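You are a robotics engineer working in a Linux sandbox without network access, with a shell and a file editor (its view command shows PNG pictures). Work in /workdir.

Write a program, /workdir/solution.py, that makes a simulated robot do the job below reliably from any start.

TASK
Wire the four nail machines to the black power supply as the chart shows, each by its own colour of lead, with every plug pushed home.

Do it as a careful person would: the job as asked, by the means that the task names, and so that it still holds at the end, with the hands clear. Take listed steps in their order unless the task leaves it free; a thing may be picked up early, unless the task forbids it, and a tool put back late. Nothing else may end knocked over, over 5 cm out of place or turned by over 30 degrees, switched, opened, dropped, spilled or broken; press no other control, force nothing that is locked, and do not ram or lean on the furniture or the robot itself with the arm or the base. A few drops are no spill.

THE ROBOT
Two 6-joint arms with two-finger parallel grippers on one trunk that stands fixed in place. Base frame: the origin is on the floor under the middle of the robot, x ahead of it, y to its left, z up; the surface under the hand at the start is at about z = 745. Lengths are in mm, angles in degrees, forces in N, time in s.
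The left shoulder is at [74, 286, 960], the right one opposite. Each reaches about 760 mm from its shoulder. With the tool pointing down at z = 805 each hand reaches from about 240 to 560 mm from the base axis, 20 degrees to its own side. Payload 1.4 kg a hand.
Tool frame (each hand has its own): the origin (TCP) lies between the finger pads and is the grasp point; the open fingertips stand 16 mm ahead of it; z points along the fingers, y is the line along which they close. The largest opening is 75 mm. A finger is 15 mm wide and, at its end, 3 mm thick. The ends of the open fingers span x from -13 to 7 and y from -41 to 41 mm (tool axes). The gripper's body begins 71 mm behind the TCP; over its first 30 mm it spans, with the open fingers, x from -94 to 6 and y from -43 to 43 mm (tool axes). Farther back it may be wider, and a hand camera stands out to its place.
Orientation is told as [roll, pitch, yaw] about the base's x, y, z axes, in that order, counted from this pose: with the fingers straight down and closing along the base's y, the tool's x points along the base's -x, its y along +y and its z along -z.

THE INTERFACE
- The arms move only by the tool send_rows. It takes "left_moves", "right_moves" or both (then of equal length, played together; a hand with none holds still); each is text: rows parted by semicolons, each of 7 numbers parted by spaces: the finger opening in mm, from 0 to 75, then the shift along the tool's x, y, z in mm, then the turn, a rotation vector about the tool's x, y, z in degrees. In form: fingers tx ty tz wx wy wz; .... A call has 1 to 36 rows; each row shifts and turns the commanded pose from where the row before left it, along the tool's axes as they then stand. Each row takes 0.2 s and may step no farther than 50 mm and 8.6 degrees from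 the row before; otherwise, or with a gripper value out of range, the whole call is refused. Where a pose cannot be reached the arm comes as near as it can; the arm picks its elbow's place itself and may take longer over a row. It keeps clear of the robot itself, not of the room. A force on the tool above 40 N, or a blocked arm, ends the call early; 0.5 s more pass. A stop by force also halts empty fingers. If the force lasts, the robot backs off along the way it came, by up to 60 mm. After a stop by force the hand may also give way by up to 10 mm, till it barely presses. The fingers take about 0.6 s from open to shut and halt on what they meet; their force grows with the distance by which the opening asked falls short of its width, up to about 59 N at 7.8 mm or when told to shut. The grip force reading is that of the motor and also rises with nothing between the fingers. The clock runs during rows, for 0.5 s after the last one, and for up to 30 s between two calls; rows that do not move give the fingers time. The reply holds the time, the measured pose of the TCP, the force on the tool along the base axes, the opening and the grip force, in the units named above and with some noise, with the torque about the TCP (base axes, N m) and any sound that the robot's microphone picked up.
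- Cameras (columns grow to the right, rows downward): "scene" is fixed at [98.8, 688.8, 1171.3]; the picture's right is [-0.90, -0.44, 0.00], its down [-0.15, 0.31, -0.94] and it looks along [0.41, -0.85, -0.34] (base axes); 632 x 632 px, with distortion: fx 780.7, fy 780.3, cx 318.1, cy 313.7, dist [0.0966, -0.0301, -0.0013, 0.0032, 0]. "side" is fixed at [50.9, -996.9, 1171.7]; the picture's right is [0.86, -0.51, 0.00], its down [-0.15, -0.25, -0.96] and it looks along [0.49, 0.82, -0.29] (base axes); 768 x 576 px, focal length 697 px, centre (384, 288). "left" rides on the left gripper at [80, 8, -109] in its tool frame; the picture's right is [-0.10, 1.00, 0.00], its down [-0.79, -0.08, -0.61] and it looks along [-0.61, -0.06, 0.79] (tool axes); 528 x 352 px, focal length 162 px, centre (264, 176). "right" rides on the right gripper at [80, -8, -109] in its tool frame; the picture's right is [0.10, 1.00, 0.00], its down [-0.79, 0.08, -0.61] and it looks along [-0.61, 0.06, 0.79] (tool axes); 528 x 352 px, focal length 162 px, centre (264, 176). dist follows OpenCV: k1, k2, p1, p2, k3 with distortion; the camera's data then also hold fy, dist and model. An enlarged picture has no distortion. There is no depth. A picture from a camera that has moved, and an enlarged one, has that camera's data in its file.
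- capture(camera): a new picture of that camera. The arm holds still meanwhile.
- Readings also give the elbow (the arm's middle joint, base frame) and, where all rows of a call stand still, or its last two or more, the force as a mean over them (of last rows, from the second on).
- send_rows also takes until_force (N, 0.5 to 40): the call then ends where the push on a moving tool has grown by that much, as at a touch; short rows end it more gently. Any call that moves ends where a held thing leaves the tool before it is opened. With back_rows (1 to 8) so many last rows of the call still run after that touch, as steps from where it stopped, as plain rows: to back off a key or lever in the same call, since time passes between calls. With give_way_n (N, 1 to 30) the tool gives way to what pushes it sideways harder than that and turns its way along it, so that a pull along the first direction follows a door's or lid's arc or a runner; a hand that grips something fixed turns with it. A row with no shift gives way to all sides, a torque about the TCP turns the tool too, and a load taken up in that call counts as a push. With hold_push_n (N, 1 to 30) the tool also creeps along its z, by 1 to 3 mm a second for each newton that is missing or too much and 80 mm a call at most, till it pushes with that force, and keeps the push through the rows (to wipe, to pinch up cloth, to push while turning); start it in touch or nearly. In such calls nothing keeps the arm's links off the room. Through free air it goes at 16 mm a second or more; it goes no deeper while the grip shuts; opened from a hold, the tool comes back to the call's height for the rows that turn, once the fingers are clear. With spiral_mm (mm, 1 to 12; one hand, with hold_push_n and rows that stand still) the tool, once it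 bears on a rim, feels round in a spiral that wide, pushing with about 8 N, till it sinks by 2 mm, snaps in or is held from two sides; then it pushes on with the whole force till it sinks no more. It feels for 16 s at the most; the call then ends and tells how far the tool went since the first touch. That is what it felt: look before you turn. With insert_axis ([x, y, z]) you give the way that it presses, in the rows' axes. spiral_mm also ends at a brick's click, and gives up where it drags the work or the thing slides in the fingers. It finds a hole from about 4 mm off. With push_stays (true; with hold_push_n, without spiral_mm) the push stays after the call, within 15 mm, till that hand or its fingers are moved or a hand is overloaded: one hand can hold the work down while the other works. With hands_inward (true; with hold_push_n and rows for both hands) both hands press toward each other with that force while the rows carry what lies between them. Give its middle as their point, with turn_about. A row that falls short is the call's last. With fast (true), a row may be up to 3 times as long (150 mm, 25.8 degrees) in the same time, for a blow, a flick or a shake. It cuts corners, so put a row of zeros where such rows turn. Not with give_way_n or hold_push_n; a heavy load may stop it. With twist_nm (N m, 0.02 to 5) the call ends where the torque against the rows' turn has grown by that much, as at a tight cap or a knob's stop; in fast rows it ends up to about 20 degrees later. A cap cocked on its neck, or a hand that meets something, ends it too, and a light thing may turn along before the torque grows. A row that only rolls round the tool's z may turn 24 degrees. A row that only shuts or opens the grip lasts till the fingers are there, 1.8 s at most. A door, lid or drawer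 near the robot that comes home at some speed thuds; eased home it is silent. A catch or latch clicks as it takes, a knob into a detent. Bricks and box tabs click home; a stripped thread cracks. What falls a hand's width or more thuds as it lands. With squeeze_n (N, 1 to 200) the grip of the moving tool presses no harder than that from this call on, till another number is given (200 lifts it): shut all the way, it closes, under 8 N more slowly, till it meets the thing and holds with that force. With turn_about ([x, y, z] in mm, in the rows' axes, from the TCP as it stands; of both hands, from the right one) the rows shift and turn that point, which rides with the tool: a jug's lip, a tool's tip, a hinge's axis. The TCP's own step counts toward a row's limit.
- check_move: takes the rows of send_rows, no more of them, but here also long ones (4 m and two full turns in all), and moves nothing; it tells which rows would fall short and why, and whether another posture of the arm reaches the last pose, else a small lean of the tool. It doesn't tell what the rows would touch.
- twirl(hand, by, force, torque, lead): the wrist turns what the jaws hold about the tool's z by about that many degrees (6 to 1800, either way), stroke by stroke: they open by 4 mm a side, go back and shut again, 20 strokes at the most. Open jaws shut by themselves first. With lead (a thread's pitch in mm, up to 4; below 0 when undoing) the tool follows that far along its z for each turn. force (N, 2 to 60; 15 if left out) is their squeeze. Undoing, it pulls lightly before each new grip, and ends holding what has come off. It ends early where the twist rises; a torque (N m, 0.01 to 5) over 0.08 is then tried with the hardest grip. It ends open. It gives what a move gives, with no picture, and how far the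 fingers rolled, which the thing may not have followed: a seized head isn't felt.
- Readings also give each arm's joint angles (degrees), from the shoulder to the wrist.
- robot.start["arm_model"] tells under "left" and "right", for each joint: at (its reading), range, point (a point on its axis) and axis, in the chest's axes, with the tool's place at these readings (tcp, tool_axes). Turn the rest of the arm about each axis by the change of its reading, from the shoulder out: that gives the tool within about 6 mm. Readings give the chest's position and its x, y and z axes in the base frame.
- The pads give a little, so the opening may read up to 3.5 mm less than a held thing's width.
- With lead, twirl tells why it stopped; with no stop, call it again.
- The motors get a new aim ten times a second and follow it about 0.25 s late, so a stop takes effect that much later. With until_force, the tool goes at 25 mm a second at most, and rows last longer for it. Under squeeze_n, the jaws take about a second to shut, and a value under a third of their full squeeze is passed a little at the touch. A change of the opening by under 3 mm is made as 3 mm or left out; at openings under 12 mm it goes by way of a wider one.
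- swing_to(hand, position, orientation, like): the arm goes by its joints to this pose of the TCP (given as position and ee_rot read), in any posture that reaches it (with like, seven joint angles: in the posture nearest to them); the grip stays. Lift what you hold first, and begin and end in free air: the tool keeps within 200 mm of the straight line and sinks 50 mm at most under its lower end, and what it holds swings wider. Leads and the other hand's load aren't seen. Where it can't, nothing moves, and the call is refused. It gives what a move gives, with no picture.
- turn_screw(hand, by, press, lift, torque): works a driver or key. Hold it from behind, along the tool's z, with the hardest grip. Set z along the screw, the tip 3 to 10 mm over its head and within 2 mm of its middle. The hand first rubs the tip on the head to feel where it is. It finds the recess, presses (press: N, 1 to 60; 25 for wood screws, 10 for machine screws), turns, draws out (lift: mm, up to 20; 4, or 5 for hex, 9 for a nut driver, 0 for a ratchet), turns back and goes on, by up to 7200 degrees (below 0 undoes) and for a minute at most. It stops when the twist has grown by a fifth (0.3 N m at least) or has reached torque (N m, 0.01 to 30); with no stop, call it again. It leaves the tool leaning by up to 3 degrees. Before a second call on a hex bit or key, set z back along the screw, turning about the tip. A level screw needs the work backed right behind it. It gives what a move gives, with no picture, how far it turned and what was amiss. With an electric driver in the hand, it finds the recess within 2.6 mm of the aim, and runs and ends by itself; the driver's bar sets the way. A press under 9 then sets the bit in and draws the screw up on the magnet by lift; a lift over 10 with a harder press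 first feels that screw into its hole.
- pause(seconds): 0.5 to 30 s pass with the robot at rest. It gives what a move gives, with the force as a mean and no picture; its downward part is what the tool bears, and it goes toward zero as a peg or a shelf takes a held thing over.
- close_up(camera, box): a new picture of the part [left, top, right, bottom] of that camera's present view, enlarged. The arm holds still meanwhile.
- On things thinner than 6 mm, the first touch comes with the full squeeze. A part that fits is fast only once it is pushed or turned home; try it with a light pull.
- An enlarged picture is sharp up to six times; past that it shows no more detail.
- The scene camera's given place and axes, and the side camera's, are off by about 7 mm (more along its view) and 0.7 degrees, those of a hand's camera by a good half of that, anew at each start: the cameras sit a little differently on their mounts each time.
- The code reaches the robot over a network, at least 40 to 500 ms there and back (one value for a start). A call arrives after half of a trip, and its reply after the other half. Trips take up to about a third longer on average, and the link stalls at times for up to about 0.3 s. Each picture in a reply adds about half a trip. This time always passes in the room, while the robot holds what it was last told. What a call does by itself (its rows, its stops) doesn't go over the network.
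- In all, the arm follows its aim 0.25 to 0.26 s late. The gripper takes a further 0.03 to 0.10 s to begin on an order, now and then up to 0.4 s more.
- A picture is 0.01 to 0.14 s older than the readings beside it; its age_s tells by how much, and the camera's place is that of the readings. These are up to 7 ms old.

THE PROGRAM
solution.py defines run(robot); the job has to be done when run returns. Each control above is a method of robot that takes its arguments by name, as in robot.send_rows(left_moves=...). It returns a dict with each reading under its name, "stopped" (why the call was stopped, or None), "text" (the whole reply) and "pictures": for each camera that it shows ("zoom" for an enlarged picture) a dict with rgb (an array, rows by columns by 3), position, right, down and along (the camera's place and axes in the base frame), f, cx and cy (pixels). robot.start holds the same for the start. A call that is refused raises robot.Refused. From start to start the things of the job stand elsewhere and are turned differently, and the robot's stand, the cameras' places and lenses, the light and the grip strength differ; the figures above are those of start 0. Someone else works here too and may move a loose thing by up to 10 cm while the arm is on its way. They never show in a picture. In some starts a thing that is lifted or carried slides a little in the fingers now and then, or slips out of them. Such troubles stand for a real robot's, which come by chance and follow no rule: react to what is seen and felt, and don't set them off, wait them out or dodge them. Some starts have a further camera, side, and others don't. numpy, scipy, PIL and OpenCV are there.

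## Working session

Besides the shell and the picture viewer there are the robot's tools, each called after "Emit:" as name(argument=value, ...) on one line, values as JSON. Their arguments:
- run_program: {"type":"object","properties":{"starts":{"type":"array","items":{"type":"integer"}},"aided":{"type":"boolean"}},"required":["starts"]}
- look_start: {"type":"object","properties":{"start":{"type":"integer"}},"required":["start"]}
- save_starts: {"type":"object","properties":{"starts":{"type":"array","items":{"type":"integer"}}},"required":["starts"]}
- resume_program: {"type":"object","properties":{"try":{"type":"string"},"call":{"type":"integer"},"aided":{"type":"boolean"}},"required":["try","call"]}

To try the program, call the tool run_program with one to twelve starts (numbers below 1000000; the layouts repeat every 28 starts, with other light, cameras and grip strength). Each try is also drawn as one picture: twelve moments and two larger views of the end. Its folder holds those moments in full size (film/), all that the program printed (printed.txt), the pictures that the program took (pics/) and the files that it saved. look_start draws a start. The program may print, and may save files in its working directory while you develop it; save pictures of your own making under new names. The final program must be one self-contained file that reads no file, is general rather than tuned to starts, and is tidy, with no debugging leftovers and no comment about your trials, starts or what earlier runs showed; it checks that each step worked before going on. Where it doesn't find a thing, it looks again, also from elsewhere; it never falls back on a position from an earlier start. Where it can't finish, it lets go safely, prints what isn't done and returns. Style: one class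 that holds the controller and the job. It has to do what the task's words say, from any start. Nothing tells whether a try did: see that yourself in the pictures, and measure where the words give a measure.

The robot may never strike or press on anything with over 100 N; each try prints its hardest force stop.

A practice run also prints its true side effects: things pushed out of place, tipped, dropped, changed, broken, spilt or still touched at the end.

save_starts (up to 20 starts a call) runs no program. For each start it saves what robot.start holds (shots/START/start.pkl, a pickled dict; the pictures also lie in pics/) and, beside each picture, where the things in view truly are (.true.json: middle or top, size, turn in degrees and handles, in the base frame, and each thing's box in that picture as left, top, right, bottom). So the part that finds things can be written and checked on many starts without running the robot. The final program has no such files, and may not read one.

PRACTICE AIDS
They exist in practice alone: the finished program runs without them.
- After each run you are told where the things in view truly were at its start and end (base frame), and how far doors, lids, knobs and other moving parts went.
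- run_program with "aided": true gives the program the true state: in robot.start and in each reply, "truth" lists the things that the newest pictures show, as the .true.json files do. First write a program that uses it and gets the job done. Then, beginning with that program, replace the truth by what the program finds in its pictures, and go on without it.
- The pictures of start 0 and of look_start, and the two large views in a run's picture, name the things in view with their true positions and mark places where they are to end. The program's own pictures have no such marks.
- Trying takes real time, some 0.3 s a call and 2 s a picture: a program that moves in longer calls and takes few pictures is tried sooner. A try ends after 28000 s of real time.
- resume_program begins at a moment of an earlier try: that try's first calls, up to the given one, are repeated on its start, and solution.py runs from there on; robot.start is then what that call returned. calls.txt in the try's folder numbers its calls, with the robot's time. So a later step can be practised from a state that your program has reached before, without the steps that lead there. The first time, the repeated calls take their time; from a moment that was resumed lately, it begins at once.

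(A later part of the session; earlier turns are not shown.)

```bash
cd /workdir && for d in runs/037_*; do echo "$d: printed $(wc -c < $d/printed.txt) pauses $(grep -c pause $d/calls.txt) swings $(grep -c swing $d/calls.txt)"; done; cat > solution.py <<'E'
import numpy as np
OWN = {"red plug": "nail drill", "green plug": "dust fan", "yellow plug": "wax warmer", "blue plug": "brush cleaner"}
def run(robot):
    bodies, plugs = {}, {}
    for k in range(4):
        for camera in ("left", "right"):
            for t in robot.capture(camera=camera).get("truth", []):
                if t["name"] in OWN: plugs[t["name"], round(t["centre"][1] / 20)] = t
                else: bodies[t["name"]] = t
        robot.send_rows(left_moves="; ".join(["22 -15 -22 3 0 1.5 0"] * 3), right_moves="; ".join(["22 -15 14 3 0 1.5 0"] * 3))
    out = {}
    for t in plugs.values():
        for m in (bodies[n] for n in (OWN[t["name"]], "power supply") if n in bodies):
            d, a = np.array(m["centre"]) - t["centre"], np.radians(m["yaw"] + 90)
            if np.linalg.norm(d[:2]) < (150 if m["name"] == "power supply" else 80):
                out[t["name"][0] + m["name"][0]] = round(float(d[0] * np.cos(a) + d[1] * np.sin(a)), 1)
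    print(out, [(n[0], bodies[n]["centre"][:2], bodies[n]["yaw"]) for n in ("dust fan", "wax warmer") if n in bodies])
E
```

```text
runs/037_start131613: printed 0 pauses 0 swings 1
runs/037_start226814: printed 0 pauses 0 swings 0
runs/037_start260421: printed 0 pauses 0 swings 0
runs/037_start30801: printed 0 pauses 0 swings 0
runs/037_start350022: printed 0 pauses 0 swings 1
runs/037_start439623: printed 0 pauses 0 swings 0
runs/037_start557224: printed 0 pauses 0 swings 0
runs/037_start64403: printed 0 pauses 0 swings 0
runs/037_start674825: printed 0 pauses 0 swings 0
runs/037_start792426: printed 0 pauses 0 swings 1
runs/037_start966027: printed 0 pauses 0 swings 0
runs/037_start98005: printed 0 pauses 0 swings 0
```

Emit:
resume_program(try="037_start439623", call=770, aided=true)

```text
start 439623: the program ran to its end; ended at 982 s after 12 calls; force stops 0; side effects: none; picture: runs/038_start439623/film.png
truly, at the start (base frame, mm): red lead middle [364.0, -230.0, 748.0]; red plug middle [339.0, -59.0, 751.0], turned 170.0 degrees; red plug middle [383.0, -65.0, 751.0], turned -6.0 degrees; green lead middle [340.0, 186.0, 748.0]; green plug middle [270.0, 33.0, 751.0], turned -13.0 degrees; green plug middle [311.0, 16.0, 751.0], turned 163.0 degrees; yellow lead middle [276.0, 219.0, 748.0]; yellow plug middle [343.0, 66.0, 752.0], turned 17.0 degrees; yellow plug middle [383.0, 84.0, 752.0], turned -21.0 degrees; blue lead middle [338.0, -292.0, 747.0]; blue plug middle [278.0, -133.0, 751.0], turned -173.0 degrees; blue plug middle [322.0, -123.0, 751.0], turned 18.0 degrees; dust fan middle [489.0, 175.0, 779.0], turned -88.0 degrees; nail drill middle [484.0, 325.0, 791.0], turned -88.0 degrees; wax warmer middle [503.0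, -215.0, 796.0], turned -88.0 degrees; brush cleaner middle [508.0, -365.0, 797.0], turned -88.0 degrees
truly, at the end (base frame, mm): red lead middle [341.0, 79.0, 761.0]; red plug middle [421.0, 322.0, 779.0], turned 86.0 degrees; red plug middle [500.0, -84.0, 779.0], turned -59.0 degrees; green lead middle [336.0, 40.0, 759.0]; green plug middle [498.0, -42.0, 779.0], turned -102.0 degrees; green plug middle [424.0, 158.0, 779.0], turned -73.0 degrees; yellow lead middle [348.0, -31.0, 768.0]; yellow plug middle [440.0, -217.0, 780.0], turned -90.0 degrees; yellow plug middle [496.0, 0.0, 779.0], turned 94.0 degrees; blue lead middle [338.0, -147.0, 757.0]; blue plug middle [495.0, 42.0, 779.0], turned -86.0 degrees; blue plug middle [445.0, -366.0, 779.0], turned -34.0 degrees; dust fan middle [483.0, 170.0, 779.0], turned -80.0 degrees; brush cleaner middle [504.0, -365.0, 797.0], turned -88.0 degrees; wax warmer middle [500.0, -215.0, 796.0], turned -88.0 degrees; nail drill middle [481.0, 325.0, 791.0], turned -88.0 degrees
{'rn': 60.1, 'gd': 60.2, 'yw': 60.0, 'bb': 59.0} [('d', [483.0, 170.0], -80.0), ('w', [500.0, -215.0], -88.0)]
```

Emit:
resume_program(try="037_start557224", call=893, aided=true)

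```text
start 557224: the program ran to its end; ended at 1233 s after 12 calls; force stops 0; side effects: none; picture: runs/039_start557224/film.png
truly, at the start (base frame, mm): red lead middle [383.0, -220.0, 747.0]; red plug middle [332.0, -65.0, 751.0], turned -157.0 degrees; red plug middle [373.0, -48.0, 751.0], turned 25.0 degrees; green lead middle [247.0, 175.0, 747.0]; green plug middle [288.0, 10.0, 751.0], turned -159.0 degrees; green plug middle [330.0, 27.0, 751.0], turned -160.0 degrees; yellow lead middle [395.0, 253.0, 747.0]; yellow plug middle [373.0, 84.0, 751.0], turned 5.0 degrees; yellow plug middle [417.0, 84.0, 751.0], turned 172.0 degrees; blue lead middle [314.0, -304.0, 747.0]; blue plug middle [274.0, -139.0, 751.0], turned 180.0 degrees; blue plug middle [319.0, -134.0, 751.0], turned 16.0 degrees; dust fan middle [489.0, 175.0, 779.0], turned -88.0 degrees; wax warmer middle [503.0, -215.0, 796.0], turned -88.0 degrees; nail drill middle [484.0, 325.0, 791.0], turned -88.0 degrees; brush cleaner middle [508.0, -365.0, 797.0], turned -88.0 degrees
truly, at the end (base frame, mm): red lead middle [334.0, 96.0, 761.0]; red plug middle [422.0, 323.0, 780.0], turned 110.0 degrees; red plug middle [500.0, -83.0, 779.0], turned -49.0 degrees; green lead middle [308.0, 36.0, 757.0]; green plug middle [498.0, -41.0, 779.0], turned -90.0 degrees; green plug middle [429.0, 173.0, 779.0], turned -98.0 degrees; yellow lead middle [344.0, -66.0, 759.0]; yellow plug middle [497.0, 1.0, 779.0], turned 127.0 degrees; yellow plug middle [440.0, -218.0, 779.0], turned -91.0 degrees; blue lead middle [342.0, -158.0, 756.0]; blue plug middle [495.0, 43.0, 779.0], turned -86.0 degrees; blue plug middle [445.0, -366.0, 779.0], turned -40.0 degrees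; wax warmer middle [500.0, -216.0, 796.0], turned -87.0 degrees; dust fan middle [488.0, 175.0, 779.0], turned -88.0 degrees; brush cleaner middle [505.0, -364.0, 797.0], turned -88.0 degrees; nail drill middle [481.0, 325.0, 791.0], turned -88.0 degrees
{'rn': 59.0, 'gd': 59.0, 'yw': 60.0, 'bb': 60.0} [('d', [488.0, 175.0], -88.0), ('w', [500.0, -216.0], -87.0)]
```

Emit:
resume_program(try="037_start131613", call=888, aided=true)

```text
start 131613: the program ran to its end; ended at 1201 s after 12 calls; force stops 0; side effects: none; picture: runs/040_start131613/film.png
truly, at the start (base frame, mm): red lead middle [361.0, -247.0, 747.0]; red plug middle [378.0, -77.0, 751.0], turned 168.0 degrees; red plug middle [421.0, -90.0, 751.0], turned -6.0 degrees; green lead middle [329.0, 281.0, 747.0]; green plug middle [301.0, 113.0, 751.0], turned 139.0 degrees; green plug middle [345.0, 112.0, 751.0], turned 177.0 degrees; yellow lead middle [418.0, 181.0, 747.0]; yellow plug middle [409.0, 19.0, 751.0], turned -6.0 degrees; yellow plug middle [454.0, 12.0, 751.0], turned 168.0 degrees; blue lead middle [325.0, -396.0, 748.0]; blue plug middle [306.0, -236.0, 751.0], turned 169.0 degrees; blue plug middle [355.0, -221.0, 751.0], turned 172.0 degrees; wax warmer middle [538.0, -250.0, 796.0], turned -88.0 degrees; brush cleaner middle [543.0, -400.0, 797.0], turned -88.0 degrees; dust fan middle [524.0, 140.0, 779.0], turned -88.0 degrees; nail drill middle [519.0, 289.0, 791.0], turned -88.0 degrees
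truly, at the end (base frame, mm): red lead middle [374.0, 51.0, 760.0]; red plug middle [458.0, 287.0, 779.0], turned -88.0 degrees; red plug middle [535.0, -118.0, 779.0], turned -46.0 degrees; green lead middle [358.0, 4.0, 757.0]; green plug middle [462.0, 137.0, 779.0], turned -145.0 degrees; green plug middle [534.0, -76.0, 779.0], turned 109.0 degrees; yellow lead middle [375.0, -105.0, 758.0]; yellow plug middle [532.0, -35.0, 779.0], turned 121.0 degrees; yellow plug middle [476.0, -252.0, 779.0], turned -90.0 degrees; blue lead middle [379.0, -196.0, 756.0]; blue plug middle [531.0, 7.0, 779.0], turned -85.0 degrees; blue plug middle [483.0, -402.0, 779.0], turned -44.0 degrees; wax warmer middle [536.0, -250.0, 796.0], turned -88.0 degrees; dust fan middle [522.0, 140.0, 779.0], turned -88.0 degrees; nail drill middle [518.0, 289.0, 791.0], turned -88.0 degrees; brush cleaner middle [543.0, -400.0, 797.0], turned -88.0 degrees
{'rn': 60.0, 'gd': 60.1, 'yw': 60.0, 'bb': 60.0} [('d', [522.0, 140.0], -88.0), ('w', [536.0, -250.0], -88.0)]
```

Emit:
resume_program(try="037_start674825", call=761, aided=true)

```text
start 674825: the program ran to its end; ended at 1036 s after 12 calls; force stops 0; side effects: none; picture: runs/041_start674825/film.png
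truly, at the start (base frame, mm): red lead middle [435.0, -184.0, 747.0]; red plug middle [361.0, -36.0, 751.0], turned -152.0 degrees; red plug middle [401.0, -15.0, 751.0], turned 30.0 degrees; green lead middle [334.0, 330.0, 748.0]; green plug middle [327.0, 160.0, 751.0], turned 112.0 degrees; green plug middle [373.0, 164.0, 751.0], turned -162.0 degrees; yellow lead middle [376.0, 247.0, 747.0]; yellow plug middle [425.0, 84.0, 751.0], turned 31.0 degrees; yellow plug middle [466.0, 102.0, 751.0], turned -169.0 degrees; blue lead middle [269.0, -310.0, 688.0]; blue plug middle [324.0, -173.0, 751.0], turned -35.0 degrees; blue plug middle [357.0, -207.0, 751.0], turned -39.0 degrees; dust fan middle [560.0, 175.0, 779.0], turned -88.0 degrees; wax warmer middle [573.0, -215.0, 796.0], turned -88.0 degrees; nail drill middle [554.0, 325.0, 791.0], turned -88.0 degrees; brush cleaner middle [579.0, -365.0, 797.0], turned -88.0 degrees
truly, at the end (base frame, mm): red lead middle [405.0, 104.0, 763.0]; red plug middle [493.0, 323.0, 779.0], turned -90.0 degrees; red plug middle [570.0, -83.0, 779.0], turned -76.0 degrees; green lead middle [377.0, 41.0, 757.0]; green plug middle [569.0, -41.0, 779.0], turned 108.0 degrees; green plug middle [498.0, 173.0, 779.0], turned 94.0 degrees; yellow lead middle [382.0, -100.0, 759.0]; yellow plug middle [515.0, -217.0, 779.0], turned -96.0 degrees; yellow plug middle [568.0, 0.0, 779.0], turned 107.0 degrees; blue lead middle [417.0, -156.0, 758.0]; blue plug middle [566.0, 42.0, 779.0], turned -87.0 degrees; blue plug middle [520.0, -366.0, 779.0], turned -89.0 degrees; wax warmer middle [574.0, -215.0, 796.0], turned -88.0 degrees; brush cleaner middle [579.0, -365.0, 797.0], turned -88.0 degrees; dust fan middle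 [558.0, 175.0, 779.0], turned -88.0 degrees; nail drill middle [553.0, 325.0, 791.0], turned -88.0 degrees
{'rn': 60.0, 'gd': 60.0, 'yw': 59.0, 'bb': 59.0} [('d', [558.0, 175.0], -88.0), ('w', [574.0, -215.0], -88.0)]
```

Emit:
resume_program(try="037_start64403", call=928, aided=true)

```text
start 64403: the program ran to its end; ended at 1505 s after 12 calls; force stops 0; side effects: none; picture: runs/042_start64403/film.png
truly, at the start (base frame, mm): red lead middle [412.0, -304.0, 747.0]; red plug middle [384.0, -151.0, 751.0], turned -155.0 degrees; red plug middle [424.0, -132.0, 751.0], turned 28.0 degrees; green lead middle [364.0, 139.0, 747.0]; green plug middle [266.0, -1.0, 751.0], turned 126.0 degrees; green plug middle [306.0, -21.0, 751.0], turned 150.0 degrees; yellow lead middle [376.0, 191.0, 749.0]; yellow plug middle [348.0, 33.0, 751.0], turned -3.0 degrees; yellow plug middle [388.0, 20.0, 751.0], turned 155.0 degrees; blue lead middle [233.0, -360.0, 739.0]; blue plug middle [262.0, -193.0, 751.0], turned -19.0 degrees; blue plug middle [304.0, -207.0, 751.0], turned -19.0 degrees; wax warmer middle [503.0, -215.0, 796.0], turned -88.0 degrees; dust fan middle [489.0, 175.0, 779.0], turned -88.0 degrees; brush cleaner middle [508.0, -365.0, 797.0], turned -88.0 degrees; nail drill middle [484.0, 325.0, 791.0], turned -88.0 degrees
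truly, at the end (base frame, mm): red lead middle [378.0, 83.0, 772.0]; red plug middle [500.0, -83.0, 779.0], turned 86.0 degrees; red plug middle [419.0, 323.0, 780.0], turned -89.0 degrees; green lead middle [382.0, 111.0, 758.0]; green plug middle [498.0, -41.0, 779.0], turned -103.0 degrees; green plug middle [428.0, 173.0, 779.0], turned -48.0 degrees; yellow lead middle [369.0, -48.0, 766.0]; yellow plug middle [441.0, -217.0, 779.0], turned 83.0 degrees; yellow plug middle [497.0, 0.0, 779.0], turned -85.0 degrees; blue lead middle [344.0, -158.0, 757.0]; blue plug middle [495.0, 43.0, 779.0], turned -82.0 degrees; blue plug middle [446.0, -367.0, 779.0], turned -88.0 degrees; brush cleaner middle [506.0, -365.0, 797.0], turned -88.0 degrees; wax warmer middle [501.0, -216.0, 796.0], turned -88.0 degrees; dust fan middle [488.0, 176.0, 779.0], turned -88.0 degrees; nail drill middle [479.0, 325.0, 791.0], turned -88.0 degrees
{'rn': 60.0, 'gd': 60.1, 'yw': 60.0, 'bb': 60.0} [('d', [488.0, 176.0], -88.0), ('w', [501.0, -216.0], -88.0)]
```

```bash
cd /workdir && cp tmp/final_037.py solution.py && cmp solution.py runs/037_start966027/solution.py && echo "identical to the tested file" && python3 -m py_compile solution.py && wc -l solution.py && echo "leftovers: $(grep -c 'self\.log\|dbg\|truth\|open(\|pickle' solution.py)" && grep -n "^class \|^def run\|^import\|^from\|print(" solution.py | cut -c1-130
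```

```text
identical to the tested file
1680 solution.py
leftovers: 0
6:from contextlib import suppress
7:from itertools import compress, permutations, product
8:from types import SimpleNamespace as Record
10:import cv2
11:import numpy as np
12:from scipy import ndimage, sparse
13:from scipy.spatial.transform import Rotation
224:class Wirer:
1665:            print(f"The robot refused a call: {refusal}")
1672:            print("Not done: the machines, the supply or the chart could not be made out.")
1676:                print(f"Not done: the {socket.colour} lead is not home in the {socket.name}.")
1679:def run(robot):
```

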